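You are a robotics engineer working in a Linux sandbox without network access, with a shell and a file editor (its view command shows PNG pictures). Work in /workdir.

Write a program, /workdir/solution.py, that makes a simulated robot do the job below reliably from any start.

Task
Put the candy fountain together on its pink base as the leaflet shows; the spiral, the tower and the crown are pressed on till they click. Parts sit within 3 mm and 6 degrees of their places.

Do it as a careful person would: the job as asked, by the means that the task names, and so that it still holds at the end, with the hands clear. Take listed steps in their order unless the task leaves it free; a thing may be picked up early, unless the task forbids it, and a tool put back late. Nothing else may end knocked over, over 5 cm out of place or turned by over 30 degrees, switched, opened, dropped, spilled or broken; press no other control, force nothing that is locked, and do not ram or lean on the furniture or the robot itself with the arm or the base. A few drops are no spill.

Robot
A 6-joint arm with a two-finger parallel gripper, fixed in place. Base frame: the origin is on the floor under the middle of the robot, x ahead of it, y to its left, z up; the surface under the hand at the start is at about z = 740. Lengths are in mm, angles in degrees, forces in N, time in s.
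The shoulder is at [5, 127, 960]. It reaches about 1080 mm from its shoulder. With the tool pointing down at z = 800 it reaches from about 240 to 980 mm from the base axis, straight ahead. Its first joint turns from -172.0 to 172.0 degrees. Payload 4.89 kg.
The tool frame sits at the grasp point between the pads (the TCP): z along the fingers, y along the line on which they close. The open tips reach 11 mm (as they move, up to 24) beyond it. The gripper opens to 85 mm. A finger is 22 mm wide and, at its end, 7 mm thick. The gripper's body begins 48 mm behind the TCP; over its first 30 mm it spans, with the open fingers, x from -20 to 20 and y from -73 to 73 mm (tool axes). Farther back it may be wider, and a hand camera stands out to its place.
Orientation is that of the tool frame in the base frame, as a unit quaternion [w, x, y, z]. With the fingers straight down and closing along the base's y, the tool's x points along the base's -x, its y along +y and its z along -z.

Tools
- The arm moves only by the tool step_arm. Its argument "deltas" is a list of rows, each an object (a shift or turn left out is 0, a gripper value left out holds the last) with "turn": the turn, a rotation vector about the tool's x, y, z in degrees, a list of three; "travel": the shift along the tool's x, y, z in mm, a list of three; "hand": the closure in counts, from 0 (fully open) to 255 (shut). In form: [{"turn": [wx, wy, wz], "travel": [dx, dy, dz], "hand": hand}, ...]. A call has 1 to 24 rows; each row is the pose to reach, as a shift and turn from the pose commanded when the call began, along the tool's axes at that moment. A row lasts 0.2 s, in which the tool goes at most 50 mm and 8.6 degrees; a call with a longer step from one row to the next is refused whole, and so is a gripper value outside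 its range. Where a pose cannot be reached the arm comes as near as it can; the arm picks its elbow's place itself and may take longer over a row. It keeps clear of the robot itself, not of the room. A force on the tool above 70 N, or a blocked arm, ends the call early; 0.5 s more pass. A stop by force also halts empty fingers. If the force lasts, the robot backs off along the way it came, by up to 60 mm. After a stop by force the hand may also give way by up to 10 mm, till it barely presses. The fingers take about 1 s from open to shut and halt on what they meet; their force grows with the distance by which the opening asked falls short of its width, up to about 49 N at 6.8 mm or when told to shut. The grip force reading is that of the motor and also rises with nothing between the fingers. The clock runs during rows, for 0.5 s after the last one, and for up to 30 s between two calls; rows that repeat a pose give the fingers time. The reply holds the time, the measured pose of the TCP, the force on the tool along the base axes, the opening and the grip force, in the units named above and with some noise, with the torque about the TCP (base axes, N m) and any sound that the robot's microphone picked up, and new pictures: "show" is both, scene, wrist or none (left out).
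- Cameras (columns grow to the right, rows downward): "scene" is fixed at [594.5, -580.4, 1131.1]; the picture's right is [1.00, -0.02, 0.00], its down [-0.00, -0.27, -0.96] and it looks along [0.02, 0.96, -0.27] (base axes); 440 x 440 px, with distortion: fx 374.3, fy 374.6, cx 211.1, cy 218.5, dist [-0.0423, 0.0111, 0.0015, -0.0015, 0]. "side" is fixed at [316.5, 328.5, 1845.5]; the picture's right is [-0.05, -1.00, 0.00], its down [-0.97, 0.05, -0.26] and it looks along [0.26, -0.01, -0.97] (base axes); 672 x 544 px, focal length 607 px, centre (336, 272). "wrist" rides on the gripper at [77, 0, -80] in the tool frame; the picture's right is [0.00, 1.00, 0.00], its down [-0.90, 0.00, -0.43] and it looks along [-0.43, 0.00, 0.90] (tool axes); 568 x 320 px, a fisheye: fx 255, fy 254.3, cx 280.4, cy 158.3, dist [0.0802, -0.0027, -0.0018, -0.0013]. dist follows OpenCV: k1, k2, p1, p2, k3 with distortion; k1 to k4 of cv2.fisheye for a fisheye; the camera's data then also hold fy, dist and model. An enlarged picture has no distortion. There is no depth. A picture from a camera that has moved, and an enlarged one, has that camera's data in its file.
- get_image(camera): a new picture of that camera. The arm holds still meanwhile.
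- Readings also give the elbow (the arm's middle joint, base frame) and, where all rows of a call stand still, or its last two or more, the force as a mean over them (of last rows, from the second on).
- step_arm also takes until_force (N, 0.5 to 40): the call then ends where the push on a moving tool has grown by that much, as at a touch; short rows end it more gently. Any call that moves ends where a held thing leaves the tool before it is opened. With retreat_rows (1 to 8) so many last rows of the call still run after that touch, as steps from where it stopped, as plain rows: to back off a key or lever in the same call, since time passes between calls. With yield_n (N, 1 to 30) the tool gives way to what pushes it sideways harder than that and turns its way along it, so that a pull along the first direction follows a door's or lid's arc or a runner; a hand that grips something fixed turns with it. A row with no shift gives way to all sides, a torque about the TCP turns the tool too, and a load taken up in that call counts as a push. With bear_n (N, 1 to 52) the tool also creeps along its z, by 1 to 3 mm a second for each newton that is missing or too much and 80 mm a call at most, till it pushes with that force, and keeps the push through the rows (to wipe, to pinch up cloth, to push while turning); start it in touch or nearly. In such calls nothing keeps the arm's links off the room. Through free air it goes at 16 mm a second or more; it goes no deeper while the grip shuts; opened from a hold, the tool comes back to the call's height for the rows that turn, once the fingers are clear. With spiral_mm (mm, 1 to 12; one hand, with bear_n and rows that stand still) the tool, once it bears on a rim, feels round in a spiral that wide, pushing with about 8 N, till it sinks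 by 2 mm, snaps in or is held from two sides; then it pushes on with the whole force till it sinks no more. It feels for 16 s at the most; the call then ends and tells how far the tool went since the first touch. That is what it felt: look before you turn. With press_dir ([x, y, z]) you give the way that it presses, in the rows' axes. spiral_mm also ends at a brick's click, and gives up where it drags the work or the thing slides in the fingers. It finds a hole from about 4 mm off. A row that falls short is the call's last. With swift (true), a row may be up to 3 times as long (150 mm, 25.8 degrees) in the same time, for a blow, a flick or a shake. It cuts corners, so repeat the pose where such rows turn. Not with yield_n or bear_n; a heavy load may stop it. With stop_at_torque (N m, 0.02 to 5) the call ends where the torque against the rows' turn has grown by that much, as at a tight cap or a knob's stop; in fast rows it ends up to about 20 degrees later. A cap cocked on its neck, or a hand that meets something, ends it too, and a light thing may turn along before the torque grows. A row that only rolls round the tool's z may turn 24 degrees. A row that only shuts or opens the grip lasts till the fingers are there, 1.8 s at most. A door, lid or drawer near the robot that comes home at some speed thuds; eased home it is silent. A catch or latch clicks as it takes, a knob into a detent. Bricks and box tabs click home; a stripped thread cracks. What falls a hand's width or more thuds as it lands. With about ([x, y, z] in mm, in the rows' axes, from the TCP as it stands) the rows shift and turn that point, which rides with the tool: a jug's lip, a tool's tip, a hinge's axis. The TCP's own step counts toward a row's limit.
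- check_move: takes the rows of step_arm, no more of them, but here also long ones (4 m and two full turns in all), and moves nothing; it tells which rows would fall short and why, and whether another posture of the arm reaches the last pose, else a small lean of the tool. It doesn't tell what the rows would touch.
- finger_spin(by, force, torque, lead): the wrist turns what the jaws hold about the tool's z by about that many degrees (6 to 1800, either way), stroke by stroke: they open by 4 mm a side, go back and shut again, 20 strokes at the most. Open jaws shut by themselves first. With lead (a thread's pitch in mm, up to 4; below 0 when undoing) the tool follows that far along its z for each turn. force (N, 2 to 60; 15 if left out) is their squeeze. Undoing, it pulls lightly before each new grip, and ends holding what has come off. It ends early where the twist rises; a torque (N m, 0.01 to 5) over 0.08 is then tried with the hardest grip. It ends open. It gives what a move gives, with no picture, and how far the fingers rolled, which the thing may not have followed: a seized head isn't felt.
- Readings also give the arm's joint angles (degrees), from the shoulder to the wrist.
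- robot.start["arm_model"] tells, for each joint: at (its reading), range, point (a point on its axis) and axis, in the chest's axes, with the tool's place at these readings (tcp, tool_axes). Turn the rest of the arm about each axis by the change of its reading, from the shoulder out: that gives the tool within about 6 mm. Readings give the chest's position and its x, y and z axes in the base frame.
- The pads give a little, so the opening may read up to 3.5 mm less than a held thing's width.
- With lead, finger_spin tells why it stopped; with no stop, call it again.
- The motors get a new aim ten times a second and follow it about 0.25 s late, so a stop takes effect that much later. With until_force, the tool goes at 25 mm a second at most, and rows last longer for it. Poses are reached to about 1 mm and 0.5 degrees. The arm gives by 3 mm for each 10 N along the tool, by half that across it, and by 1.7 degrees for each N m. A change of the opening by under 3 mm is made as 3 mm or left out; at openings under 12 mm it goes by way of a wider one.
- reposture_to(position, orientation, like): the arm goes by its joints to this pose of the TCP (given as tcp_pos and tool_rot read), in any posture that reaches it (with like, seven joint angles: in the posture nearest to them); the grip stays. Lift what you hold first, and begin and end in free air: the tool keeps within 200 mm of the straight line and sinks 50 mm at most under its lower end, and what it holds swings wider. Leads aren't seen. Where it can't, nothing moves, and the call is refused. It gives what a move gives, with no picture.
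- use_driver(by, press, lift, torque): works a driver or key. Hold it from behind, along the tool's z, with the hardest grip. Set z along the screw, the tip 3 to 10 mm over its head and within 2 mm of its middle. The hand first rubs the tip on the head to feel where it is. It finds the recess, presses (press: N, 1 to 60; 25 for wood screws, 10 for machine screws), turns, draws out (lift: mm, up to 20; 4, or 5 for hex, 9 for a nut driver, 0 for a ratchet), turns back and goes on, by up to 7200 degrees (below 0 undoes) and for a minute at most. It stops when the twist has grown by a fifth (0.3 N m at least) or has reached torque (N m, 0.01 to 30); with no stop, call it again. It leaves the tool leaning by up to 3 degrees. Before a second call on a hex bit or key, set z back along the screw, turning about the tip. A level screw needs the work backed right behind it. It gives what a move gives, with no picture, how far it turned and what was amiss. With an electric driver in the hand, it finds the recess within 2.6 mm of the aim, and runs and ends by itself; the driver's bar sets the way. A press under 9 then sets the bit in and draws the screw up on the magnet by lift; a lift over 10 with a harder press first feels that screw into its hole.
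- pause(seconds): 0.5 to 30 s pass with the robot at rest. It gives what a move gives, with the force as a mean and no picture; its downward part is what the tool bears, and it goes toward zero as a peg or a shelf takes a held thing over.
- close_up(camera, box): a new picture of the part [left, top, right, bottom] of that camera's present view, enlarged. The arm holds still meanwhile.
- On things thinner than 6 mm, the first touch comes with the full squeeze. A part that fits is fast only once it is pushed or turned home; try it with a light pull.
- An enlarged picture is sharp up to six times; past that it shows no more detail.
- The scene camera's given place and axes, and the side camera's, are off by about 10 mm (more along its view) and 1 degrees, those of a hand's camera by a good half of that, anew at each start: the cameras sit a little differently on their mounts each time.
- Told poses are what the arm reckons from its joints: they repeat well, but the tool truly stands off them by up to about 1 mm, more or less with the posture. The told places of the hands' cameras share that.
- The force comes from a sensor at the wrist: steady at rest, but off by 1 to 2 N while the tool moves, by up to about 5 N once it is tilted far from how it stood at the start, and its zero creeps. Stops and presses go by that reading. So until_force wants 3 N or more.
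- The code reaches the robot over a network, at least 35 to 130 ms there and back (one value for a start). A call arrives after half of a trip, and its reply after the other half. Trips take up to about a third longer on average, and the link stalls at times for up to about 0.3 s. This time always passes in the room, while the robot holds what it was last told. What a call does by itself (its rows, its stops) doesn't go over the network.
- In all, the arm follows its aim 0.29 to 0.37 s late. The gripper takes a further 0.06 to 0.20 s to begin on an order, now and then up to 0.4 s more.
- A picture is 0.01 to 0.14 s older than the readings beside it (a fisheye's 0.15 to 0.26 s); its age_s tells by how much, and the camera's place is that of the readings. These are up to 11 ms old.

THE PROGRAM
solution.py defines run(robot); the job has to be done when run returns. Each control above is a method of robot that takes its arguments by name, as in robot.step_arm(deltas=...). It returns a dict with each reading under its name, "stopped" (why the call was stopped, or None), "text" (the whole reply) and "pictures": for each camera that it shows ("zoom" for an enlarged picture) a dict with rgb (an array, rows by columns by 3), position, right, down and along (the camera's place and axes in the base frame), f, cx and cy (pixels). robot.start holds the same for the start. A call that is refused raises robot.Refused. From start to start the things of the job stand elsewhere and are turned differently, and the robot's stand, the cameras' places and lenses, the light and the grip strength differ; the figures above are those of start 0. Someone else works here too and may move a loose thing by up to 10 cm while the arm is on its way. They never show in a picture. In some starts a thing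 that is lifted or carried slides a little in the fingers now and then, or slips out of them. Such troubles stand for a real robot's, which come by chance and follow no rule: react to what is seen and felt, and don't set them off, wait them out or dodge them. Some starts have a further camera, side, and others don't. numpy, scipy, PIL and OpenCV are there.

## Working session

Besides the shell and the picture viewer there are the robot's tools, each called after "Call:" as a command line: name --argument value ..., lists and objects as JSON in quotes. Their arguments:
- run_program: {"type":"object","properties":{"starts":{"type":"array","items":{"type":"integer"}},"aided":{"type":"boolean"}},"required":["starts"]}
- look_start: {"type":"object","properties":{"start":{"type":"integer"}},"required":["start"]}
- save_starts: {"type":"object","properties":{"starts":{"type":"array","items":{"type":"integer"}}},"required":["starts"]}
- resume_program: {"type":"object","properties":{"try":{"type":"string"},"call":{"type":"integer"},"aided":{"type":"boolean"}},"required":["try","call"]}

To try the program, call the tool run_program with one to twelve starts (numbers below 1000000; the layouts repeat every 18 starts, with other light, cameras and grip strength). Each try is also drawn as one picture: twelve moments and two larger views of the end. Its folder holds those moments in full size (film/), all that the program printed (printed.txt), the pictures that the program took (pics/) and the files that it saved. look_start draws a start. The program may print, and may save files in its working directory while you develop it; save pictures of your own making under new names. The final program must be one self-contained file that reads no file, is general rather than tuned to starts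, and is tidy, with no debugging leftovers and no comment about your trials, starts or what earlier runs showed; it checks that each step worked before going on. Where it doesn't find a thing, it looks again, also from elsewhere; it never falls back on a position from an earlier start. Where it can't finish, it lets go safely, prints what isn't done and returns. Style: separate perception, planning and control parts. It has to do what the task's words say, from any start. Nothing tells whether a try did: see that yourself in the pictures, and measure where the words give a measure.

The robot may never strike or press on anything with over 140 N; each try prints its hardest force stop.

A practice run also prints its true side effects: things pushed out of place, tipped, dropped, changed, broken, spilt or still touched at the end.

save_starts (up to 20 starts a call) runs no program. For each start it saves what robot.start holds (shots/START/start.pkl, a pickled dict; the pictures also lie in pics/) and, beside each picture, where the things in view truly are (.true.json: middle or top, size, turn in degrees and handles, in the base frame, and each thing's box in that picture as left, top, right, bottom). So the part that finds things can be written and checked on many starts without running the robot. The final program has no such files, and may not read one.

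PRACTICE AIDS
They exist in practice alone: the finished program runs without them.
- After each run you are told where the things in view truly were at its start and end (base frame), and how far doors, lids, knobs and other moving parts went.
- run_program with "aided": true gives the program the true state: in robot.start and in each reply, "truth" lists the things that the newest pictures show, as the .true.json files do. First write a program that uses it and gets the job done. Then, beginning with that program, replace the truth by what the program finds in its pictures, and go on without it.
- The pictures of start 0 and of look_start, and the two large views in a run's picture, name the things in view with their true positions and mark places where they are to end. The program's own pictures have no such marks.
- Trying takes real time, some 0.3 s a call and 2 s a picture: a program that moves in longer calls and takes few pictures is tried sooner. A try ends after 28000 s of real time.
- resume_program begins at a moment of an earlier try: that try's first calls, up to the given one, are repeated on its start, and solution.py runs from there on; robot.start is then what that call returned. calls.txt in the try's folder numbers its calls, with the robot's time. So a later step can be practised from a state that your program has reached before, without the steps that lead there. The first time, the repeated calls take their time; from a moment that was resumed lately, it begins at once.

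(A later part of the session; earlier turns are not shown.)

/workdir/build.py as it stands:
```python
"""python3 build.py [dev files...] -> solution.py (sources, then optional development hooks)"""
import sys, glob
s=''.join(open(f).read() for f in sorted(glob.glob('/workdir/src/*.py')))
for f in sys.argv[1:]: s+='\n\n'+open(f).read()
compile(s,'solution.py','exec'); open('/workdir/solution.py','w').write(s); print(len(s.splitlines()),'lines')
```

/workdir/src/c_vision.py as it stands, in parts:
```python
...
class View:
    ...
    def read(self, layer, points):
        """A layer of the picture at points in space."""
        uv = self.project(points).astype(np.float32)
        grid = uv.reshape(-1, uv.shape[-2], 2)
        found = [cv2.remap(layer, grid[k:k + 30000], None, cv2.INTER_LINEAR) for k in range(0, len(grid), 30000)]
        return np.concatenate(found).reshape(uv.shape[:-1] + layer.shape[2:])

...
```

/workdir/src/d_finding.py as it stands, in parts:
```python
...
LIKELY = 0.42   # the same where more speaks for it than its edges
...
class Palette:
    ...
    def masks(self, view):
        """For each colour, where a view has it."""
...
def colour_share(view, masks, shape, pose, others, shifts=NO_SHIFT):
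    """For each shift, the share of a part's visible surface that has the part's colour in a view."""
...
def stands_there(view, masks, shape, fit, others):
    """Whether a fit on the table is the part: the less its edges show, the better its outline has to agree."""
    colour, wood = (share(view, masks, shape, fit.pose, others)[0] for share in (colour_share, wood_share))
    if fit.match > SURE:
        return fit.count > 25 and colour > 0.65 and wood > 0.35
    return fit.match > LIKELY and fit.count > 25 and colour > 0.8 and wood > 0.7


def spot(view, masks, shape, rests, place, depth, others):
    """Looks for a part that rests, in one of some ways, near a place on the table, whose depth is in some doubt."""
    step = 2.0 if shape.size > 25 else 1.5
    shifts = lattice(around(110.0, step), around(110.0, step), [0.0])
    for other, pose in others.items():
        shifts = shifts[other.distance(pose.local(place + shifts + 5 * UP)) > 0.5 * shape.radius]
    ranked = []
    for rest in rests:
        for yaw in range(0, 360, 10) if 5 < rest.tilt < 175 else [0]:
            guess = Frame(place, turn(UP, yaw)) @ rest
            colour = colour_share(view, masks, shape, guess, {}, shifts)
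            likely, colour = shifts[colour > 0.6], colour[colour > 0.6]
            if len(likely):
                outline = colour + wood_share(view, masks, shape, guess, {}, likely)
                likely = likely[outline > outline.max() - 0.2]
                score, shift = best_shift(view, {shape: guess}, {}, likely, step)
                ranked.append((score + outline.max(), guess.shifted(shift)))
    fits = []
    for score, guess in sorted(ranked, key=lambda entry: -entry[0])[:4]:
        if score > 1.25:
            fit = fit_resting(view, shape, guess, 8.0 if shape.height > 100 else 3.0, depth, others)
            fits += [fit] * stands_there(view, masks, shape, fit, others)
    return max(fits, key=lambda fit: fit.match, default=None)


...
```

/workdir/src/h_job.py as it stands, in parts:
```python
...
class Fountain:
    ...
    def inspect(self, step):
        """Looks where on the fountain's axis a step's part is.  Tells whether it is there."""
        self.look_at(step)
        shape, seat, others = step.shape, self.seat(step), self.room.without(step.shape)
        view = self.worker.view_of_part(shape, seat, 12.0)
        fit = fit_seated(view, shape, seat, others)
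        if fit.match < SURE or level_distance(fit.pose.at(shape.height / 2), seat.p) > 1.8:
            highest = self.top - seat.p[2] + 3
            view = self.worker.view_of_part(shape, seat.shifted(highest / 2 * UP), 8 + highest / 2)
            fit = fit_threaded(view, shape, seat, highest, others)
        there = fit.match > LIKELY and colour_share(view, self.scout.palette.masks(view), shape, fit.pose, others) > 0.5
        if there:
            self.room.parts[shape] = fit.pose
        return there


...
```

```bash
cd /workdir && python3 - <<'E'
p='src/d_finding.py'; s=open(p).read()
s=s.replace("""            fits += [fit] * stands_there(view, masks, shape, fit, others)
""","""            if stands_there(view, masks, shape, fit, others):
                fits.append(fit)
""")
open(p,'w').write(s)
p='src/h_job.py'; s=open(p).read()
s=s.replace("""        there = fit.match > LIKELY and colour_share(view, self.scout.palette.masks(view), shape, fit.pose, others) > 0.5
        if there:
""","""        colour = colour_share(view, self.scout.palette.masks(view), shape, fit.pose, others)[0]
        there = fit.match > LIKELY and colour > 0.5
        if there:
""")
open(p,'w').write(s)
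E
(timeout 550 python3 t15.py 020_start121 > /tmp/a.txt 2>&1 & timeout 550 python3 t15.py 020_start122 018_start0 > /tmp/b.txt 2>&1; wait); cat /tmp/a.txt /tmp/b.txt
```

```text
020_start121 56 MISS tower d 87
020_start121 bas0.75 bas0.82 bas0.93 cro0.65 cro0.81 gui0.76 gui0.82 lar0.75 med0.66 med0.70 sea0.75 sea0.83 sma0.65 sma0.73 spi0.61 tow0.44 tow0.46 tow0.49 tow0.53 tow0.54 tow0.62 134s
020_start122 bas0.52 bas0.90 cro0.65 gui0.81 gui0.84 gui0.86 lar0.78 med0.60 med0.72 med0.77 med0.79 sea0.89 sma0.80 spi0.62 tow0.69 47s
018_start0 bas0.83 bas0.92 cro0.64 gui0.80 gui0.81 lar0.83 med0.80 med0.80 sea0.88 sma0.85 spi0.67 spi0.68 tow0.44 tow0.49 tow0.63 30s
```

```bash
cd /workdir && python3 build.py x_hook.py
```

```text
1889 lines
```

Call:
run_program --starts '[193,194,185,188,181,183]' --aided true

```text
start 193: the program ran to its end; ended at 229 s after 110 calls; force stops 0; side effects: none; picture: runs/021_start193/film.png
truly, at the start (base frame, mm): fountain base middle [397.0, -468.0, 787.0], turned 135.0 degrees; fountain basin middle [577.0, -356.0, 758.0], turned -146.0 degrees; spindle seal middle [470.0, -538.0, 744.0], turned 24.0 degrees; large tier middle [346.0, -630.0, 756.0], turned -132.0 degrees; medium tier middle [195.0, -512.0, 754.0], turned -9.0 degrees; small tier middle [166.0, -724.0, 753.0], turned -69.0 degrees; spiral guide middle [302.0, -340.0, 748.0], turned 68.0 degrees; spiral feeder middle [463.0, -223.0, 808.0], turned -161.0 degrees; fountain tower middle [872.0, -370.0, 765.0], turned -149.0 degrees; fountain crown middle [274.0, -761.0, 756.0], turned -63.0 degrees; drying peg middle [463.0, -223.0, 753.0], turned -161.0 degrees
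truly, at the end (base frame, mm): fountain base middle [397.0, -468.0, 787.0], turned 135.0 degrees; fountain basin middle [395.0, -471.0, 810.0], turned -161.0 degrees; spindle seal middle [482.0, -566.0, 744.0], turned -8.0 degrees; large tier middle [346.0, -630.0, 756.0], turned -132.0 degrees; medium tier middle [195.0, -512.0, 754.0], turned -9.0 degrees; small tier middle [166.0, -724.0, 753.0], turned -69.0 degrees; spiral guide middle [302.0, -340.0, 748.0], turned 68.0 degrees; spiral feeder middle [463.0, -223.0, 808.0], turned -161.0 degrees; fountain tower middle [872.0, -370.0, 765.0], turned -149.0 degrees; fountain crown middle [274.0, -761.0, 756.0], turned -63.0 degrees; leaflet middle [647.0, -656.0, 873.0], turned -138.0 degrees; drying peg middle [463.0, -223.0, 753.0], turned -161.0 degrees
Seal: it slipped out of the fingers.
Seal: there is no place to set the seal down.
Seal: there is no place to set the seal down.
Seal: there is no place to set the seal down.
Seal: there is no place to set the seal down.
Seal: there is no place to set the seal down.
Seal: there is no place to set the seal down.
Seal: there is no place to set the seal down.
Seal: there is no place to set the seal down.
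Seal: there is no place to set the seal down.
Seal: there is no place to set the seal down.
Seal: there is no place to set the seal down.
Seal: there is no place to set the seal down.
Seal: there is no place to set the seal down.
Seal: there is no place to set the seal down.
Not done, and not on the fountain: seal, spiral, tower, large tier, medium tier, small tier, guide, crown

start 194: the program ran to its end; ended at 838 s after 467 calls; force stops 0; side effects: none; picture: runs/021_start194/film.png
truly, at the start (base frame, mm): fountain base middle [791.0, -169.0, 787.0], turned 0.0 degrees; fountain basin middle [1072.0, 217.0, 758.0], turned 169.0 degrees; spindle seal middle [778.0, 0.0, 744.0], turned -173.0 degrees; large tier middle [954.0, -206.0, 756.0], turned -114.0 degrees; medium tier middle [743.0, -418.0, 754.0], turned -21.0 degrees; small tier middle [864.0, -382.0, 753.0], turned -94.0 degrees; spiral guide middle [682.0, -210.0, 748.0], turned -39.0 degrees; spiral feeder middle [831.0, 272.0, 808.0], turned -83.0 degrees; fountain tower middle [867.0, -1.0, 765.0], turned 111.0 degrees; fountain crown middle [964.0, -434.0, 756.0], turned 144.0 degrees
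truly, at the end (base frame, mm): fountain base middle [791.0, -169.0, 787.0], turned 0.0 degrees; fountain basin middle [790.0, -165.0, 810.0], turned 132.0 degrees; spindle seal middle [791.0, -165.0, 813.0], turned 172.0 degrees; large tier middle [791.0, -166.0, 841.0], turned 175.0 degrees; medium tier middle [791.0, -166.0, 869.0], turned -7.0 degrees; small tier middle [790.0, -165.0, 894.0], turned -79.0 degrees; spiral guide middle [790.0, -166.0, 924.0], turned -54.0 degrees; spiral feeder middle [791.0, -165.0, 873.0], turned -114.0 degrees; fountain tower middle [790.0, -165.0, 859.0], turned 104.0 degrees; fountain crown middle [968.0, -431.0, 756.0], turned 142.0 degrees; leaflet middle [1154.0, -150.0, 873.0], turned -90.0 degrees; pink baby t-shirt middle [898.0, -792.0, 761.0], its own corners (two of the hem, then the upper outer ends) [[837.0, -871.0, 742.0], [887.0, -856.0, 762.0], [991.0, -871.0, 743.0], [861.0, -699.0, 741.0]], the middle of its top edge [985.0, -821.0, 748.0], 27% lying open
Basin: something is in its way on the table.
Tower: it is no longer where it was.
Tower: it slipped out of the fingers.
Crown: the fingers didn't close on it.
Crown: the fingers didn't close on it.
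Crown: the fingers didn't close on it.
Crown: the fingers didn't close on it.
Crown: the fingers didn't close on it.
Crown: the fingers didn't close on it.
Crown: the fingers didn't close on it.
Crown: the fingers didn't close on it.
Crown: the fingers didn't close on it.
Crown: the fingers didn't close on it.
Crown: the fingers didn't close on it.
Crown: the fingers didn't close on it.
Crown: the fingers didn't close on it.
Crown: the fingers didn't close on it.
Crown: the fingers didn't close on it.
Crown: the fingers didn't close on it.
Not done, and not on the fountain: crown

start 185: the program ran to its end; ended at 440 s after 256 calls; force stops 0; side effects: none; picture: runs/021_start185/film.png
truly, at the start (base frame, mm): fountain base middle [585.0, 429.0, 787.0], turned -64.0 degrees; fountain basin middle [458.0, 796.0, 758.0], turned -135.0 degrees; spindle seal middle [403.0, 474.0, 744.0], turned -52.0 degrees; large tier middle [748.0, 343.0, 756.0], turned 145.0 degrees; medium tier middle [654.0, 223.0, 754.0], turned -117.0 degrees; small tier middle [688.0, 593.0, 753.0], turned 50.0 degrees; spiral guide middle [890.0, 256.0, 748.0], turned 124.0 degrees; spiral feeder middle [364.0, 650.0, 808.0], turned -22.0 degrees; fountain tower middle [462.0, 598.0, 765.0], turned 44.0 degrees; fountain crown middle [971.0, 414.0, 756.0], turned 59.0 degrees
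truly, at the end (base frame, mm): fountain base middle [585.0, 429.0, 787.0], turned -64.0 degrees; fountain basin middle [589.0, 430.0, 810.0], turned -158.0 degrees; spindle seal middle [590.0, 431.0, 813.0], turned -68.0 degrees; large tier middle [748.0, 343.0, 756.0], turned 145.0 degrees; medium tier middle [654.0, 223.0, 754.0], turned -117.0 degrees; small tier middle [688.0, 593.0, 753.0], turned 50.0 degrees; spiral guide middle [890.0, 256.0, 748.0], turned 124.0 degrees; spiral feeder middle [589.0, 431.0, 873.0], turned -48.0 degrees; fountain tower middle [460.0, 613.0, 765.0], turned 170.0 degrees; fountain crown middle [971.0, 414.0, 756.0], turned 59.0 degrees; drying peg middle [364.0, 650.0, 753.0], turned -22.0 degrees
Seal: the fingers didn't close on it.
Tower: it is no longer where it was.
Tower: it is no longer where it was.
Tower: it is no longer where it was.
Tower: it is no longer where it was.
Tower: it is no longer where it was.
Tower: it is no longer where it was.
Tower: it is no longer where it was.
Tower: it is no longer where it was.
Tower: it is no longer where it was.
Tower: it is no longer where it was.
Tower: it is no longer where it was.
Tower: it is no longer where it was.
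Tower: it is no longer where it was.
Tower: it is no longer where it was.
Tower: it is no longer where it was.
Not done, and not on the fountain: tower, large tier, medium tier, small tier, guide, crown

start 188: the program ran to its end; ended at 1175 s after 634 calls; force stops 0; side effects: none; picture: runs/021_start188/film.png
truly, at the start (base frame, mm): fountain base middle [591.0, 537.0, 787.0], turned -137.0 degrees; fountain basin middle [458.0, 674.0, 758.0], turned -61.0 degrees; spindle seal middle [646.0, 681.0, 744.0], turned -146.0 degrees; large tier middle [754.0, 476.0, 756.0], turned -42.0 degrees; medium tier middle [668.0, 358.0, 754.0], turned 70.0 degrees; small tier middle [790.0, 235.0, 753.0], turned -147.0 degrees; spiral guide middle [536.0, 328.0, 748.0], turned -121.0 degrees; spiral feeder middle [302.0, 611.0, 808.0], turned -32.0 degrees; fountain tower middle [469.0, 909.0, 765.0], turned 53.0 degrees; fountain crown middle [895.0, 270.0, 756.0], turned 107.0 degrees
truly, at the end (base frame, mm): fountain base middle [591.0, 537.0, 787.0], turned -137.0 degrees; fountain basin middle [594.0, 534.0, 810.0], turned -61.0 degrees; spindle seal middle [595.0, 534.0, 813.0], turned -146.0 degrees; large tier middle [754.0, 476.0, 756.0], turned -42.0 degrees; medium tier middle [668.0, 358.0, 754.0], turned 70.0 degrees; small tier middle [790.0, 235.0, 753.0], turned -147.0 degrees; spiral guide middle [536.0, 328.0, 748.0], turned -121.0 degrees; spiral feeder middle [594.0, 534.0, 873.0], turned -47.0 degrees; fountain tower middle [469.0, 909.0, 765.0], turned 53.0 degrees; fountain crown middle [895.0, 270.0, 756.0], turned 107.0 degrees; pink baby t-shirt middle [1089.0, 40.0, 761.0], its own corners (two of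 the hem, then the upper outer ends) [[1102.0, -59.0, 742.0], [1127.0, -13.0, 762.0], [1211.0, 50.0, 743.0], [997.0, 79.0, 741.0]], the middle of its top edge [1171.0, 81.0, 748.0], 27% lying open; folded blue baby t-shirt middle [1306.0, -201.0, 770.0], turned -44.0 degrees
Tower: the tower wasn't found.
Tower: the tower wasn't found.
Tower: the tower wasn't found.
Tower: the tower wasn't found.
Tower: the tower wasn't found.
Tower: the fingers can't get at it.
Tower: the tower wasn't found.
Tower: the tower wasn't found.
Tower: the tower wasn't found.
Tower: the tower wasn't found.
Tower: the tower wasn't found.
Tower: the tower wasn't found.
Tower: the tower wasn't found.
Tower: the tower wasn't found.
Tower: the fingers can't get at it.
Tower: the tower wasn't found.
Not done, and not on the fountain: tower, large tier, medium tier, small tier, guide, crown

start 181: the program ran to its end; ended at 820 s after 488 calls; force stops 0; side effects: fn tower on the floor; picture: runs/021_start181/film.png
truly, at the start (base frame, mm): fountain base middle [601.0, 565.0, 787.0], turned 60.0 degrees; fountain basin middle [457.0, 689.0, 758.0], turned -51.0 degrees; spindle seal middle [363.0, 591.0, 744.0], turned -167.0 degrees; large tier middle [750.0, 461.0, 756.0], turned -45.0 degrees; medium tier middle [489.0, 439.0, 754.0], turned 128.0 degrees; small tier middle [702.0, 346.0, 753.0], turned 45.0 degrees; spiral guide middle [638.0, 266.0, 748.0], turned -9.0 degrees; spiral feeder middle [287.0, 748.0, 808.0], turned -46.0 degrees; fountain tower middle [371.0, 520.0, 765.0], turned 170.0 degrees; fountain crown middle [818.0, 181.0, 756.0], turned 63.0 degrees
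truly, at the end (base frame, mm): fountain base middle [601.0, 565.0, 787.0], turned 60.0 degrees; fountain basin middle [597.0, 567.0, 810.0], turned -65.0 degrees; spindle seal middle [598.0, 567.0, 813.0], turned 178.0 degrees; large tier middle [750.0, 461.0, 756.0], turned -45.0 degrees; medium tier middle [489.0, 439.0, 754.0], turned 128.0 degrees; small tier middle [702.0, 346.0, 753.0], turned 45.0 degrees; spiral guide middle [638.0, 266.0, 748.0], turned -9.0 degrees; spiral feeder middle [598.0, 567.0, 873.0], turned -74.0 degrees; fountain tower middle [559.0, 870.0, 25.0], turned 161.0 degrees; fountain crown middle [818.0, 181.0, 756.0], turned 63.0 degrees; pink baby t-shirt middle [1089.0, 40.0, 761.0], its own corners (two of the hem, then the upper outer ends) [[1102.0, -59.0, 742.0], [1127.0, -14.0, 762.0], [1211.0, 50.0, 743.0], [997.0, 79.0, 741.0]], the middle of its top edge [1171.0, 80.0, 748.0], 27% lying open; folded blue baby t-shirt middle [1306.0, -201.0, 770.0], turned -44.0 degrees; folded yellow baby t-shirt middle [1310.0, -210.0, 750.0], turned -46.0 degrees
Tower: it is no longer where it was.
Tower: it is no longer where it was.
Tower: it slipped out of the fingers.
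Tower: the tower wasn't found.
Tower: the tower wasn't found.
Tower: the tower wasn't found.
Tower: the tower wasn't found.
Tower: the tower wasn't found.
Tower: the tower wasn't found.
Tower: the tower wasn't found.
Tower: the tower wasn't found.
Tower: the tower wasn't found.
Tower: the tower wasn't found.
Tower: the tower wasn't found.
Tower: the tower wasn't found.
Not done, and not on the fountain: tower, large tier, medium tier, small tier, guide, crown

start 183: the program ran to its end; ended at 212 s after 139 calls; force stops 0; side effects: none; picture: runs/021_start183/film.png
truly, at the start (base frame, mm): fountain base middle [572.0, 510.0, 787.0], turned -47.0 degrees; fountain basin middle [343.0, 561.0, 758.0], turned -50.0 degrees; spindle seal middle [410.0, 401.0, 744.0], turned 57.0 degrees; large tier middle [703.0, 387.0, 756.0], turned -44.0 degrees; medium tier middle [592.0, 288.0, 754.0], turned -74.0 degrees; small tier middle [781.0, 237.0, 753.0], turned -49.0 degrees; spiral guide middle [648.0, 163.0, 748.0], turned 167.0 degrees; spiral feeder middle [310.0, 752.0, 808.0], turned -44.0 degrees; fountain tower middle [445.0, 788.0, 765.0], turned -154.0 degrees; fountain crown middle [834.0, 316.0, 756.0], turned -27.0 degrees; drying peg middle [310.0, 752.0, 753.0], turned -44.0 degrees
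truly, at the end (base frame, mm): fountain base middle [572.0, 510.0, 787.0], turned -47.0 degrees; fountain basin middle [343.0, 561.0, 758.0], turned -50.0 degrees; spindle seal middle [410.0, 401.0, 744.0], turned 57.0 degrees; large tier middle [703.0, 387.0, 756.0], turned -44.0 degrees; medium tier middle [592.0, 288.0, 754.0], turned -74.0 degrees; small tier middle [781.0, 237.0, 753.0], turned -49.0 degrees; spiral guide middle [648.0, 163.0, 748.0], turned 167.0 degrees; spiral feeder middle [310.0, 752.0, 808.0], turned -44.0 degrees; fountain tower middle [445.0, 788.0, 765.0], turned -154.0 degrees; fountain crown middle [834.0, 316.0, 756.0], turned -27.0 degrees; drying peg middle [310.0, 752.0, 753.0], turned -44.0 degrees
Survey: the base wasn't found.
Survey: the base wasn't found.
Survey: the base wasn't found.
Not done, and not on the fountain: basin, seal, spiral, tower, large tier, medium tier, small tier, guide, crown
```

```bash
cd /workdir; cut -c1-230 runs/021_start183/log.txt | head -60; ls runs/021_start183 | head -80 | tr '\n' ' '
```

```text
[  7     9s] look_over
[ 13    20s] scan [590.  280.4 740. ]
[ 15    23s] scan [352.2 568.2 740. ]
[ 17    27s] scan [349.9 571.8 740. ]
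[ 19    28s] scan [352.  567.9 740. ]
[ 21    30s] scan [352.  568.4 740. ]
[ 23    32s] scan [352.  568.4 740. ]
[ 25    33s] scan [352.  568.4 740. ]
[ 27    34s] scan [352.  568.4 740. ]
[ 29    36s] searched ['base'] missing ['base']
[ 29    36s] locate base
[ 29    36s] look_over
[ 35    47s] scan [594.3 279.  740. ]
[ 37    50s] scan [339.5 565.5 740. ]
[ 39    56s] scan [335.7 582.2 740. ]
[ 41    59s] scan [337.3 563.7 740. ]
[ 43    62s] scan [338.1 565.3 740. ]
[ 45    66s] scan [338.1 565.3 740. ]
[ 47    69s] scan [338.1 565.3 740. ]
[ 49    73s] scan [338.1 565.3 740. ]
[ 51    76s] searched ['base'] missing ['base']
[ 51    76s] !! SETBACK in locate the base wasn't found
[ 51    76s] look_over
[ 57    89s] scan [594.4 284.  740. ]
[ 59    92s] scan [337.4 569.4 740. ]
[ 61    96s] scan [356.4 572.6 740. ]
[ 63    98s] scan [342.4 569.2 740. ]
[ 65    99s] scan [342.6 569.5 740. ]
[ 67   101s] scan [342.6 569.5 740. ]
[ 69   102s] scan [342.6 569.5 740. ]
[ 71   104s] scan [342.5 569.5 740. ]
[ 73   105s] searched ['base'] missing ['base']
[ 73   105s] locate base
[ 73   105s] look_over
[ 79   116s] scan [585.8 283.3 740. ]
[ 81   119s] scan [340.5 558.1 740. ]
[ 83   125s] scan [378.4 552.6 740. ]
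[ 85   128s] scan [339.6 555.7 740. ]
[ 87   132s] scan [340.7 556.5 740. ]
[ 89   135s] scan [340.7 556.5 740. ]
[ 91   138s] scan [340.7 556.5 740. ]
[ 93   142s] scan [340.7 556.5 740. ]
[ 95   145s] searched ['base'] missing ['base']
[ 95   145s] !! SETBACK in locate the base wasn't found
[ 95   145s] look_over
[101   158s] scan [589.2 282.2 740. ]
[103   161s] scan [352.5 555.4 740. ]
[105   165s] scan [347.2 572.7 740. ]
[107   166s] scan [357.5 564.3 740. ]
[109   168s] scan [354.  564.8 740. ]
[111   169s] scan [354.  564.8 740. ]
[113   171s] scan [354.  564.8 740. ]
[115   172s] scan [354.  564.8 740. ]
[117   174s] searched ['base'] missing ['base']
[117   174s] locate base
[117   174s] look_over
[123   183s] scan [591.9 280.2 740. ]
[125   186s] scan [346.9 561.5 740. ]
[127   192s] scan [357.7 579.6 740. ]
[129   195s] scan [347.5 563.2 740. ]
calls.txt film film.png log.txt map01.png map02.png map03.png map04.png map05.png map06.png pics printed.txt solution.py v001.pkl v002.pkl v003.pkl v004.pkl v005.pkl v006.pkl v007.pkl v008.pkl v009.pkl v010.pkl v011.pkl v012.pkl v013.pkl v014.pkl v015.pkl v016.pkl v017.pkl v018.pkl v019.pkl v020.pkl v021.pkl v022.pkl v023.pkl v024.pkl v025.pkl v026.pkl v027.pkl v028.pkl v029.pkl v030.pkl v031.pkl v032.pkl v033.pkl v034.pkl v035.pkl v036.pkl v037.pkl v038.pkl v039.pkl v040.pkl v041.pkl v042.pkl v043.pkl v044.pkl v045.pkl v046.pkl v047.pkl v048.pkl v049.pkl v050.pkl v051.pkl v052.pkl v053.pkl v054.pkl v055.pkl v056.pkl v057.pkl v058.pkl v059.pkl v060.pkl v061.pkl v062.pkl v063.pkl v064.pkl v065.pkl v066.pkl v067.pkl 
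```

```bash
cd /workdir && cut -c1-230 runs/021_start193/log.txt | head -90
```

```text
[  8    14s] look_over
[ 14    25s] scan [ 188.4 -512.8  740. ]
[ 16    28s] scan [ 405.1 -469.4  740. ]
[ 19    31s]   v9 fit_resting base m=0.87 n=198 [ 392.6 -466.1  744.5] tilt 0.9  err [-4.2  1.2  5. ] tt 0
[ 19    31s] searched ['base'] missing []
[ 19    31s] locate base
[ 21    33s]   v10 fit_resting base m=0.87 n=198 [ 392.5 -464.8  744.3] tilt 0.9  err [-4.3  2.4  4.8] tt 0
[ 38    61s]   calibrate [-0.94, -0.4, -0.05] [-0.3 -2.2  6.4] [ 394.  -471.3  739.7] [0.17, 0.2, 0.13, 0.14, 0.17, 0.17, 0.11, 0.11]
[ 38    61s] scan [ 302.5 -342.5  740. ]
[ 42    70s]   v20 fit_resting guide m=0.87 n=104 [ 302.1 -340.3  739.2] tilt 0.2  err [ 0.  -0.3 -0.8] tt 0
[ 42    70s] scan [ 475.5 -221.4  740. ]
[ 45    75s]   v22 fit_resting spiral m=0.77 n=148 [ 461.7 -223.8  753.3] tilt 0.4  err [-1.7 -0.5  1. ] tt 0
[ 45    75s] scan [ 194.2 -512.7  740. ]
[ 48    81s]   v24 fit_resting medium tier m=0.80 n=134 [ 194.9 -512.3  739.9] tilt 0.3  err [-0.1 -0.2  0.4] tt 0
[ 48    81s] scan [ 607.6 -368.2  740. ]
[ 51    88s]   v26 fit_resting basin m=0.93 n=168 [ 577.3 -356.5  739.5] tilt 0.1  err [ 0.3 -0.5 -0.5] tt 0
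[ 51    88s] scan [ 343.9 -630.3  740. ]
[ 54    94s]   v28 fit_resting large tier m=0.80 n=154 [ 345.2 -630.2  740.1] tilt 0.3  err [-0.9 -0.2  0.2] tt 0
[ 54    94s] scan [ 480.  -547.5  740. ]
[ 57    98s]   v30 fit_resting seal m=0.96 n=65 [ 470.  -538.9  739.7] tilt 0.1  err [ 0.  -0.9  0.2] tt 0
[ 57    98s] scan [ 164.  -724.8  740. ]
[ 60   105s]   v32 fit_resting small tier m=0.85 n=115 [ 165.1 -724.   739.4] tilt 0.2  err [-0.9  0.1 -0.6] tt 0
[ 61   105s]   v33 fit_resting crown m=0.85 n=145 [ 272.8 -761.9  739.5] tilt 0.1  err [-1.2 -0.9 -0.9] tt 0
[ 61   105s] scan [ 898.2 -372.4  740. ]
[ 65   114s]   v35 fit_resting tower m=0.62 n=244 [ 926.2 -338.1  766.4] tilt 93.2  err [-0.4 -1.1 -2.2] tt 90
[ 65   114s] searched ['basin', 'large tier', 'medium tier'] missing []
[ 65   114s] do basin
[ 65   114s] locate basin
[ 67   121s]   v36 fit_resting basin m=0.93 n=168 [ 577.  -357.   739.7] tilt 0.1  err [ 0.  -1.  -0.2] tt 0
[ 68   121s] take basin
[ 68   121s]   grasp (20.8, 0, array([ 577. , -357. ,  768.2]), array([-46.9,  -0. ,  90.1,   9.1])) 0.2s
[ 71   126s]   v38 fit_resting basin m=0.94 n=134 [ 577.2 -356.6  739.5] tilt 0.1  err [ 0.2 -0.6 -0.4] tt 0
[ 73   131s]    arm 255 [ 577.1 -356.9  768.5] F [ 0.2 -0.3  0.7] o 20.6 
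[ 74   133s] put_on basin
[ 75   135s]   route 7 nodes 0.0s min ease/gap/low [54.9 12.2 84. ] to [ 394.1 -471.5  875.6]
[ 77   137s]   v39 fit_held basin m=0.95 n=67 [ 393.9 -471.4  846.4] tilt 0.3 slid [-0.3 -0.   0.5] 0.1deg err [ 0.  -0.4 -0.5] tt 0
[ 78   137s]   v40 group m=0.00 n=0 shift [-4. -4.  0.]
[ 78   137s]   goal [ 394.2 -471.2  821.2] tilt 0.27
[ 79   143s]    arm {'until_force': 8.0} [ 394.5 -471.4  828.7] F [ 0.2  0.1 -1. ] o 20.6 
[ 80   145s]    arm {'until_force': 8.0} [ 394.2 -471.   820.6] F [0.1 1.1 4.1] o 20.6 
[ 83   149s] inspect basin
[ 86   153s]   v41 group m=0.75 n=45 shift [-0.  -0.1 -0. ]
[ 87   153s]   v42 fit_seated basin m=0.87 n=160 [ 394.4 -471.3  791.6] tilt 0.0 off along 0.22 across 0.38 z -0.00 err [-0.6 -0.3 -0.3] tt 0
[ 87   153s] do seal
[ 87   153s] locate seal
[ 89   155s]   v43 fit_resting seal m=0.92 n=55 [ 470.4 -538.2  739.5] tilt 0.5  err [ 0.4 -0.2 -0. ] tt 0
[ 89   155s] take seal
[ 89   155s]   grasp (20, 15, array([ 472.1, -539.6,  767.5]), array([-62. ,  13.5,  95.5, -21.4])) 0.7s
[ 92   160s]   v44 fit_resting seal m=0.96 n=52 [ 470.  -538.7  739.5] tilt 0.0  err [-0.  -0.7  0. ] tt 0
[ 94   166s]    arm 200 [ 471.3 -540.   767.9] F [-0.4 -0.8  0. ] o 19.2 stopped in row 1: the held thing left the tool; the commanded pose is now the measured one
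[ 94   166s] !! SETBACK in take it slipped out of the fingers
[ 94   166s] recover seal
[ 94   166s] locate seal
[ 94   166s]   route 5 nodes 0.0s min ease/gap/low [34.7  4.9 26.8] to [ 485.3 -558.   864.4]
[ 96   170s]    arm 0 [ 484.8 -557.8  864.5] F [-0.8 -1.  -0.4] o 84.7 heard: thud
[ 97   170s]   v45 fit_resting seal m=0.06 n=57 [ 475.3 -545.7  740.5] tilt 0.0  err [-5.7 20.3  1. ] tt 0
[ 97   170s]   stands False colour 0.00 wood 0.82
[ 97   170s] scan [ 470.  -538.7  744. ]
[100   172s]   v47 fit_resting seal m=0.94 n=52 [ 480.9 -566.5  748.5] tilt 179.6  err [-0.  -0.5  0. ] tt 0
[100   172s] take seal
[100   172s]   grasp (20, -135, array([ 477.8, -573.3,  766.3]), array([-74. ,  37.1,  62.9,  30.5])) 0.4s
[103   179s]   v48 fit_resting seal m=0.92 n=52 [ 481.3 -566.4  748.5] tilt 179.9  err [ 0.3 -0.4  0. ] tt 0
[105   185s]    arm 200 [ 477.9 -573.   766.7] F [-0.5 -0.2 -0.5] o 18.9 
[106   188s] set_down seal
[106   188s] !! SETBACK in set_down there is no place to set the seal down
[106   188s] recover seal
[106   188s] set_down seal
[106   188s] !! SETBACK in set_down there is no place to set the seal down
[106   188s] !! SETBACK in recover there is no place to set the seal down
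[106   188s] recover seal
[106   188s] set_down seal
[106   188s] !! SETBACK in set_down there is no place to set the seal down
[106   188s] !! SETBACK in recover there is no place to set the seal down
[106   188s] recover seal
[106   188s] set_down seal
[106   188s] !! SETBACK in set_down there is no place to set the seal down
[106   188s] !! SETBACK in recover there is no place to set the seal down
[106   188s] recover seal
[106   188s] set_down seal
[106   188s] !! SETBACK in set_down there is no place to set the seal down
[106   188s] !! SETBACK in recover there is no place to set the seal down
[106   188s] recover seal
[106   188s] set_down seal
[106   188s] !! SETBACK in set_down there is no place to set the seal down
[106   188s] !! SETBACK in recover there is no place to set the seal down
[106   188s] recover seal
[106   188s] set_down seal
[106   188s] !! SETBACK in set_down there is no place to set the seal down
[106   188s] !! SETBACK in recover there is no place to set the seal down
[106   188s] recover seal
```

```bash
cd /workdir && cut -c1-200 runs/021_start194/log.txt | awk 'NR>30' | head -190
```

```text
[ 69   120s]    arm 255 [1065.3  215.4  769.4] F [ 0.8 -0.1  0.2] o 19.6 
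[ 70   122s] set_down basin
[ 72   128s]   v37 fit_held basin m=0.61 n=35 [729.2 159.1 769.6] tilt 8.6 slid [ 0.1  0.1 -8.5] 8.7deg err [-2.5 -0.1  5.5] tt 0
[ 73   131s]    arm {'until_force': 4.0} [723.4 159.4 770.3] F [1.1 1.  0. ] o 19.2 stopped in row 11: TOUCH
[ 74   133s] !! SETBACK in set_down something is in its way on the table
[ 74   133s] recover basin
[ 74   133s] set_down basin
[ 76   148s]   v38 fit_held basin m=0.78 n=68 [939.8 159.6 758.5] tilt 0.3 slid [3.8 0.2 5.4] 0.4deg err [-0.2 -0.3 -1.5] tt 1
[ 77   152s]    arm {'until_force': 4.0} [936.1 159.8 770.3] F [1.4 0.5 0.3] o 19.2 stopped in row 13: TOUCH
[ 82   162s]   v39 group m=0.85 n=198 shift [-0.1  0.  -0.1]
[ 82   162s] locate basin
[ 84   165s]   v40 fit_resting basin m=0.94 n=168 [940.6 159.7 739. ] tilt 0.1  err [ 0.6 -0.3 -0.9] tt 0
[ 85   165s] take basin
[ 85   165s]   grasp (20.8, 0, array([940.6, 159.7, 767.5]), array([ 1.7,  0. , 89.9, -3.1])) 0.2s
[ 88   170s]   v42 fit_resting basin m=0.95 n=135 [940.9 159.9 738.8] tilt 0.0  err [ 0.9 -0.1 -1.1] tt 0
[ 90   175s]    arm 255 [940.2 159.9 767.5] F [0.4 0.1 0.3] o 20.1 
[ 91   177s] put_on basin
[ 92   180s]   route 13 nodes 0.0s min ease/gap/low [51.8 12.2 84.4] to [ 789.7 -164.4  874.8]
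[ 94   183s]   v43 fit_held basin m=0.94 n=73 [ 790.1 -164.7  846.3] tilt 0.2 slid [0.2 0.7 0.6] 0.2deg err [ 0.1  0.3 -1.7] tt 0
[ 95   183s]   v44 group m=0.00 n=0 shift [-4. -4.  0.]
[ 95   183s]   goal [ 789.7 -165.   820.4] tilt 0.18
[ 96   189s]    arm {'until_force': 8.0} [ 790.7 -164.7  830.5] F [ 0.1  0.2 -1.6] o 20.1 
[ 97   191s]    arm {'until_force': 8.0} [ 789.5 -165.2  819.7] F [-0.7  0.4  3.7] o 19.2 
[100   196s] inspect basin
[103   200s]   v45 group m=0.70 n=46 shift [-0.  -0.1 -0. ]
[104   200s]   v46 fit_seated basin m=0.86 n=159 [ 789.8 -165.3  791.1] tilt 0.2 off along -0.36 across -0.68 z -0.00 err [-0.2 -0.3 -0.9] tt 0
[104   200s] do seal
[104   200s] locate seal
[106   202s]   v47 fit_resting seal m=0.94 n=65 [777.7   0.5 739.1] tilt 0.0  err [-0.3  0.5 -0.4] tt 0
[106   202s] take seal
[106   202s]   grasp (20, 0, array([777.7,   0.4, 765. ]), array([-10.7,  -0. ,  90. , -10.7])) 0.2s
[109   206s]   v48 fit_resting seal m=0.94 n=65 [777.8   0.3 739. ] tilt 0.0  err [-0.2  0.3 -0.5] tt 0
[111   211s]    arm 200 [778.2   0.4 764.4] F [ 0.3 -0.1  0.3] o 19.2 
[112   213s] put_on seal
[113   215s]   route 7 nodes 0.0s min ease/gap/low [55.1 12.3 84.4] to [ 790.7 -164.8  871.4]
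[115   218s]   v49 fit_held seal m=0.88 n=48 [ 790.2 -165.1  844.5] tilt 0.4 slid [-0.1  0.4  0.6] 0.0deg err [ 0.3 -0.2 -2. ] tt 0
[116   218s]   v50 group m=0.90 n=142 shift [ 0.3  0.4 -0.4]
[116   218s]   goal [ 790.9 -164.9  832.6] tilt 0.42
[117   222s]    arm {'until_force': 8.0} [ 791.1 -164.7  855.2] F [0.5 0.1 2.7] o 20.1 
[119   225s] inspect seal
[122   228s]   v51 group m=0.83 n=186 shift [ 0.1 -0.2  0.2]
[123   228s]   v52 fit_seated seal m=0.27 n=53 [ 789.7 -164.9  806.9] tilt 0.2 off along -1.08 across -0.51 z -0.00 err [ -1.3   0.1 -25.6] tt 0
[124   228s]   v53 fit_threaded seal m=0.95 n=65 [ 791.1 -164.4  831.5] tilt 0.2 off along 0.17 across 0.25 z 24.69 err [ 0.   0.6 -1. ] tt 0
[124   228s] press_home seal
[125   230s]    arm 222 [ 758.5 -156.8  917.8] F [ 0.4  0.2 -0.2] o 11.2 
[127   235s]    arm {'until_force': 4.0} [ 791.6 -164.3  865.2] F [0.4 0.4 0.4] o 11.2 stopped in row 12: TOUCH
[128   238s]    arm {'bear_n': 16} [ 791.8 -165.   851.5] F [-0.9  0.4 10.8] o 11.2 
[129   240s]    arm {'bear_n': 26} [ 791.4 -164.9  840.6] F [-5.   2.1 25.9] o 11.6 
[130   242s] inspect seal
[133   245s]   v54 group m=0.87 n=182 shift [ 0.1  0.1 -0.1]
[134   245s]   v55 fit_seated seal m=0.95 n=54 [ 790.9 -164.8  806.7] tilt 0.1 off along 0.03 across -0.27 z -0.00 err [-0.1  0.2 -1.8] tt 0
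[134   245s] do spiral
[134   245s] locate spiral
[136   250s]   v56 fit_resting spiral m=0.74 n=145 [830.9 271.8 752.3] tilt 0.1  err [-0.2 -0.2  0. ] tt 0
[136   250s] take spiral
[136   250s]   grasp (7, 0, array([830.7, 271.9, 871.3]), array([10. , -0.1, 90.1, -4.2])) 0.8s
[139   254s]   v57 fit_resting spiral m=0.76 n=135 [830.6 272.4 751.6] tilt 0.1  err [-0.4  0.4 -0.7] tt 0
[141   260s]    arm 255 [830.3 271.7 871.3] F [ 0.7 -0.1 -0.1] o 6.8 
[142   262s] put_on spiral
[143   266s]   route 6 nodes 0.0s min ease/gap/low [55.2 12.  98.9] to [ 790.4 -164.4  965.5]
[145   268s]   v58 fit_held spiral m=0.71 n=112 [ 790.9 -164.5  845.2] tilt 0.1 slid [-0.3  0.3  0.7] 0.1deg err [ 0.   0.5 -1.1] tt 0
[146   268s]   v59 group m=0.86 n=190 shift [-0.3  0.1  0.2]
[146   268s]   goal [ 790.  -164.5  936.4] tilt 0.15
[147   273s]    arm {'until_force': 8.0} [ 789.8 -164.2  937.8] F [ 0.5 -0.3  0.9] o 6.8 stopped in row 19: TOUCH
[148   276s]    arm {'bear_n': 24.0} [ 790.3 -164.5  936.5] F [-3.9  1.5 25. ] o 6.8 heard: snap
[152   282s] inspect spiral
[155   285s]   v60 group m=0.87 n=165 shift [ 0.1 -0.4  0.1]
[156   285s]   v61 fit_seated spiral m=0.66 n=167 [ 791.  -164.9  816. ] tilt 0.3 off along 0.65 across -0.05 z 0.00 err [ 0.3 -0.  -1.2] tt 0
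[156   285s] do tower
[156   285s] locate tower
[158   289s]   v62 fit_resting tower m=0.58 n=197 [887.  -62.3 769.3] tilt 95.2  err [ 0.7 -0.6 -1.5] tt 90
[158   289s] take tower
[158   289s]   grasp (38, -45, array([856. ,  35.2, 766.3]), array([   6. ,  -13.6,  138.9, -107.8])) 0.2s
[161   296s]   v63 fit_resting tower m=0.39 n=252 [889.7 -61.2 769.8] tilt 96.2  err [-0.6 -1.1 -2.1] tt 90
[161   296s]   stands False colour 0.97 wood 1.00
[161   296s] !! SETBACK in take it is no longer where it was
[161   296s] recover tower
[161   296s] locate tower
[164   303s]   v64 fit_resting tower m=0.59 n=197 [887.4 -62.  769.1] tilt 95.1  err [ 0.9 -0.4 -1.6] tt 90
[164   303s] take tower
[164   303s]   grasp (38, -45, array([856. ,  35.3, 766.3]), array([   6. ,  -13.9,  138.7, -108.2])) 0.3s
[167   310s]   v65 fit_resting tower m=0.45 n=252 [887.9 -61.9 770.8] tilt 95.7  err [-0.4 -1.  -0.5] tt 90
[167   310s]   stands True colour 0.89 wood 1.00
[169   318s]    arm 255 [853.9  33.8 767.5] F [0.7 0.1 0.4] o 38.1 
[170   320s] set_down tower
[173   329s]   v66 fit_held tower m=0.85 n=173 [822.5   3.5 764.2] tilt 5.5 slid [ 3.8  1.4 -3.3] 5.5deg err [ 0.3 -0.7 -1.2] tt 6
[174   332s]    arm {'until_force': 4.0} [817.9  12.1 841. ] F [ 0.4 -0.1  0.4] o 38.1 stopped in row 14: TOUCH
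[176   336s] locate tower
[179   342s]   v67 fit_resting tower m=0.83 n=266 [820.3   9.4 739. ] tilt 0.0  err [ 0.3  0.3 -1.1] tt 0
[179   342s] take tower
[179   342s]   grasp (32, 0, array([820.4,   9.3, 869.7]), array([-9.5,  0. , 90. , -0.7])) 0.1s
[182   345s]   v68 fit_resting tower m=0.82 n=258 [820.6   9.5 738.9] tilt 0.0  err [ 0.6  0.5 -1.2] tt 0
[184   350s]    arm 255 [821.1  10.  870.1] F [ 0.1 -0.3  0.2] o 31.6 
[185   352s] put_on tower
[188   356s]   v69 fit_held tower m=0.78 n=213 [ 790.  -166.3  939.7] tilt 0.4 slid [ 0.2  0.4 -0.1] 0.4deg err [ 0.2  0.1 -1.4] tt 0
[189   356s]   v70 group m=0.84 n=173 shift [ 0.2  0.3 -0.1]
[189   356s]   goal [ 791.1 -164.9  925. ] tilt 0.40
[190   362s]    arm {'until_force': 8.0} [ 790.6 -164.8  983.5] F [-0.1 -0.1 -0.7] o 31.6 
[191   368s]    arm {'until_force': 8.0} [ 791.3 -164.8  926.1] F [-0.1  0.   0.9] o 31.6 stopped in row 24: TOUCH
[192   371s]    arm {'bear_n': 26.0} [ 792.6 -165.6  925.5] F [-1.4 -0.2 25.6] o 31.6 
[196   376s] inspect tower
[199   380s]   v71 group m=0.79 n=170 shift [-0.5 -0.2  0.2]
[200   380s]   v72 fit_seated tower m=0.73 n=260 [ 790.1 -165.1  794.1] tilt 0.3 off along 0.49 across 0.26 z 0.00 err [ 0.4 -0.2 -2. ] tt 0
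[200   380s] press_home tower
[203   387s]    arm {'until_force': 4.0} [ 791.2 -165.2  947.8] F [-0.2 -0.1  0.9] o 22.4 stopped in row 13: TOUCH
[204   389s]    arm {'bear_n': 16} [ 791.3 -165.5  947.6] F [-0.4  0.4 15.1] o 22.4 
[205   392s]    arm {'bear_n': 26} [ 791.9 -165.5  947.6] F [-1.4  1.7 26.5] o 19.2 
[206   395s]    arm {'bear_n': 36} [ 791.7 -164.9  946.5] F [-2.7  3.8 37. ] o 19.2 heard: snap
[207   396s]    arm  [ 791.1 -165.7  957.7] F [-0.1  0.  -0.7] o 21.9 stopped in row 5: the held thing left the tool; the commanded pose is now the measured one
[207   396s] !! SETBACK in press_home it slipped out of the fingers
[207   396s] recover tower
[208   398s] inspect tower
[211   401s]   v73 group m=0.78 n=171 shift [0.2 0.1 0. ]
[212   401s]   v74 fit_seated tower m=0.73 n=260 [ 790.1 -165.3  794.2] tilt 0.0 off along 0.09 across -0.09 z -0.00 err [ 0.1 -0.3 -0.9] tt 0
[212   401s] do large tier
[212   401s] locate large tier
[214   404s]   v75 fit_resting large tier m=0.76 n=156 [ 954.2 -206.2  739.1] tilt 0.1  err [ 0.2 -0.2 -0.8] tt 0
[214   404s] take large tier
[214   404s]   grasp (51, -15, array([ 955.1, -205.7,  786. ]), array([-24.6,  -8.9,  77.8, -53.6])) 0.4s
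[217   409s]   v76 fit_resting large tier m=0.72 n=152 [ 954.  -205.6  739. ] tilt 0.2  err [ 0.   0.4 -0.9] tt 0
[219   415s]    arm 255 [ 954.8 -204.9  786.2] F [-0.6  0.   0.1] o 50.3 
[220   417s] set_down large tier
[222   426s]   v77 fit_held large tier m=0.85 n=167 [820.2   9.9 764.2] tilt 0.2 slid [-0.4  0.4  0.3] 0.3deg err [ 0.2 -0.  -0.7] tt 0
[223   430s]    arm {'until_force': 4.0} [821.2   9.1 786.1] F [-0.4  0.  -0.2] o 50.3 stopped in row 14: TOUCH
[225   433s] locate large tier
[228   437s]   v78 fit_resting large tier m=0.74 n=156 [820.3   9.6 739.2] tilt 0.1  err [ 0.2 -0.4 -0.7] tt 0
[228   437s] take large tier
[228   437s]   grasp (51, 0, array([820.2,   9.6, 784.1]), array([-9.4, -0.1, 90. , -4.7])) 0.1s
[231   440s]   v79 fit_resting large tier m=0.71 n=154 [820.2   9.9 738.8] tilt 0.0  err [ 0.2 -0.1 -1.1] tt 0
[233   446s]    arm 255 [820.2   9.8 784.7] F [-0.1  0.   0.1] o 50.8 
[234   448s] put_on large tier
[237   454s]   v80 fit_held large tier m=0.81 n=166 [ 790.3 -164.7  939. ] tilt 0.1 slid [-0.   0.4  0.3] 0.1deg err [ 0.3  0.3 -1.9] tt 0
[238   454s]   v81 group m=0.92 n=97 shift [ 0.3  0.1 -0.4]
[238   454s]   goal [ 790.1 -165.4  869.6] tilt 0.05
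[239   460s]    arm {'until_force': 8.0} [ 789.7 -164.5  900.2] F [-0.3  0.  -0.9] o 50.8 
[240   464s]    arm {'until_force': 8.0} [ 790.6 -165.6  880.4] F [-0.8  0.2  0.4] o 50.8 stopped in row 16: TOUCH
[242   468s] inspect large tier
[245   470s]   v82 group m=0.82 n=321 shift [ 0.5 -0.3  0.3]
[246   470s]   v83 fit_seated large tier m=0.61 n=120 [ 790.9 -165.7  823.7] tilt 0.2 off along 0.24 across -0.18 z 0.00 err [-0.1  0.3 -1.2] tt 0
[246   470s] do medium tier
[246   470s] locate medium tier
[248   474s]   v84 fit_resting medium tier m=0.80 n=134 [ 743.6 -418.2  739.3] tilt 0.1  err [ 0.6 -0.2 -0.2] tt 0
[248   474s] take medium tier
[248   474s]   grasp (45, 0, array([ 743.6, -418.2,  781.4]), array([-41.1,  -0.1,  90. ,  -1.1])) 0.1s
[251   477s]   v85 fit_resting medium tier m=0.80 n=134 [ 743.9 -418.3  739. ] tilt 0.1  err [ 0.9 -0.3 -0.5] tt 0
[253   484s]    arm 255 [ 744.  -418.7  781.1] F [-0.1 -0.4 -0.1] o 45.2 
[254   486s] put_on medium tier
[257   490s]   v86 fit_held medium tier m=0.83 n=152 [ 790.3 -164.7  939.1] tilt 0.2 slid [ 0.1  0.6 -0.1] 0.3deg err [ 0.3  0.3 -1.4] tt 0
[258   490s]   v87 group m=0.80 n=136 shift [-0.   0.1 -0.2]
[258   490s]   goal [ 790.9 -166.   895.1] tilt 0.25
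[259   496s]    arm {'until_force': 8.0} [ 791.1 -166.3  916.6] F [-0.2  0.1 -0.9] o 45.2 
[260   499s]    arm {'until_force': 8.0} [ 791.5 -166.1  894.9] F [-0.7  0.2  3.9] o 45.2 
[263   504s] inspect medium tier
[266   507s]   v88 group m=0.82 n=323 shift [-0.2 -0.1  0.1]
[267   507s]   v89 fit_seated medium tier m=0.71 n=112 [ 790.9 -165.9  853.2] tilt 0.3 off along 0.43 across -0.41 z -0.00 err [-0.2  0.1 -1.3] tt 0
[267   507s] do small tier
[267   507s] locate small tier
[269   510s]   v90 fit_resting small tier m=0.86 n=115 [ 864.3 -382.   738.9] tilt 0.0  err [ 0.3  0.  -1.1] tt 0
[269   510s] take small tier
[269   510s]   grasp (39, 0, array([ 864.3, -382. ,  778.9]), array([-34.1,  -0. ,  90. ,  -4.1])) 0.1s
[272   514s]   v91 fit_resting small tier m=0.84 n=117 [ 864.7 -381.6  738.9] tilt 0.0  err [ 0.7  0.4 -1.1] tt 0
[274   519s]    arm 255 [ 865.3 -381.3  780. ] F [ 0.1  0.1 -0.5] o 39.3 
[275   521s] put_on small tier
[278   526s]   v92 fit_held small tier m=0.86 n=138 [ 790.1 -165.1  939.8] tilt 0.3 slid [0.1 0.3 0.2] 0.1deg err [ 0.1 -0.1 -1.2] tt 0
[279   526s]   v93 group m=0.68 n=213 shift [0.3 0.2 0.2]
[279   526s]   goal [ 791.3 -165.4  921.5] tilt 0.26
[280   532s]    arm {'until_force': 8.0} [ 791.7 -165.6  928.5] F [ 0.   0.  -0.6] o 39.3 
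[281   533s]    arm {'until_force': 8.0} [ 790.9 -165.4  921.2] F [-0.8  0.4  3.6] o 39.3 
[284   538s] inspect small tier
[287   541s]   v94 group m=0.79 n=316 shift [ 0.1 -0.3 -0.1]
[288   541s]   v95 fit_seated small tier m=0.78 n=105 [ 790.5 -165.4  880.1] tilt 0.1 off along -0.41 across -0.11 z -0.00 err [ 0.5 -0.4 -0.9] tt 0
[288   541s] do guide
[288   541s] locate guide
[290   543s]   v96 fit_resting guide m=0.90 n=104 [ 681.6 -209.9  738.8] tilt 0.1  err [-0.3  0.1 -1.2] tt 0
[290   543s] take guide
[290   543s]   grasp (32, 0, array([ 681.7, -210. ,  771. ]), array([-30.5,   0.1,  90. , -30.3])) 0.2s
[293   547s]   v97 fit_resting guide m=0.91 n=104 [ 681.8 -209.7  738.9] tilt 0.1  err [-0.2  0.3 -1.1] tt 0
[295   553s]    arm 255 [ 682.4 -209.1  771.5] F [0.1 0.4 0.3] o 31.6 
[296   555s] put_on guide
[297   556s]   route 8 nodes 0.0s min ease/gap/low [54.5 12.1 83.6] to [ 791.5 -165.6  972.1]
[299   559s]   v98 fit_held guide m=0.87 n=89 [ 791.2 -164.5  941. ] tilt 0.2 slid [0.  0.4 0.3] 0.0deg err [ 0.1  0.5 -1. ] tt 0
[300   559s]   v99 group m=0.72 n=373 shift [-0.4  0.1 -0. ]
[300   559s]   goal [ 791.  -165.9  947.5] tilt 0.17
[301   564s]    arm {'until_force': 8.0} [ 791.1 -165.9  947.6] F [-0.4  0.9  5.8] o 31.6 
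[304   568s] inspect guide
[307   571s]   v100 group m=0.74 n=356 shift [0.1 0.4 0.1]
[308   571s]   v101 fit_seated guide m=0.89 n=106 [ 791.1 -165.2  914.7] tilt 0.1 off along 0.51 across -0.13 z 0.00 err [ 1.1  0.8 -1.3] tt 0
[308   571s] do crown
[308   571s] locate crown
[310   575s]   v102 fit_resting crown m=0.83 n=167 [ 964.5 -434.6  738.8] tilt 0.1  err [ 0.5 -0.7 -1.5] tt 0
```

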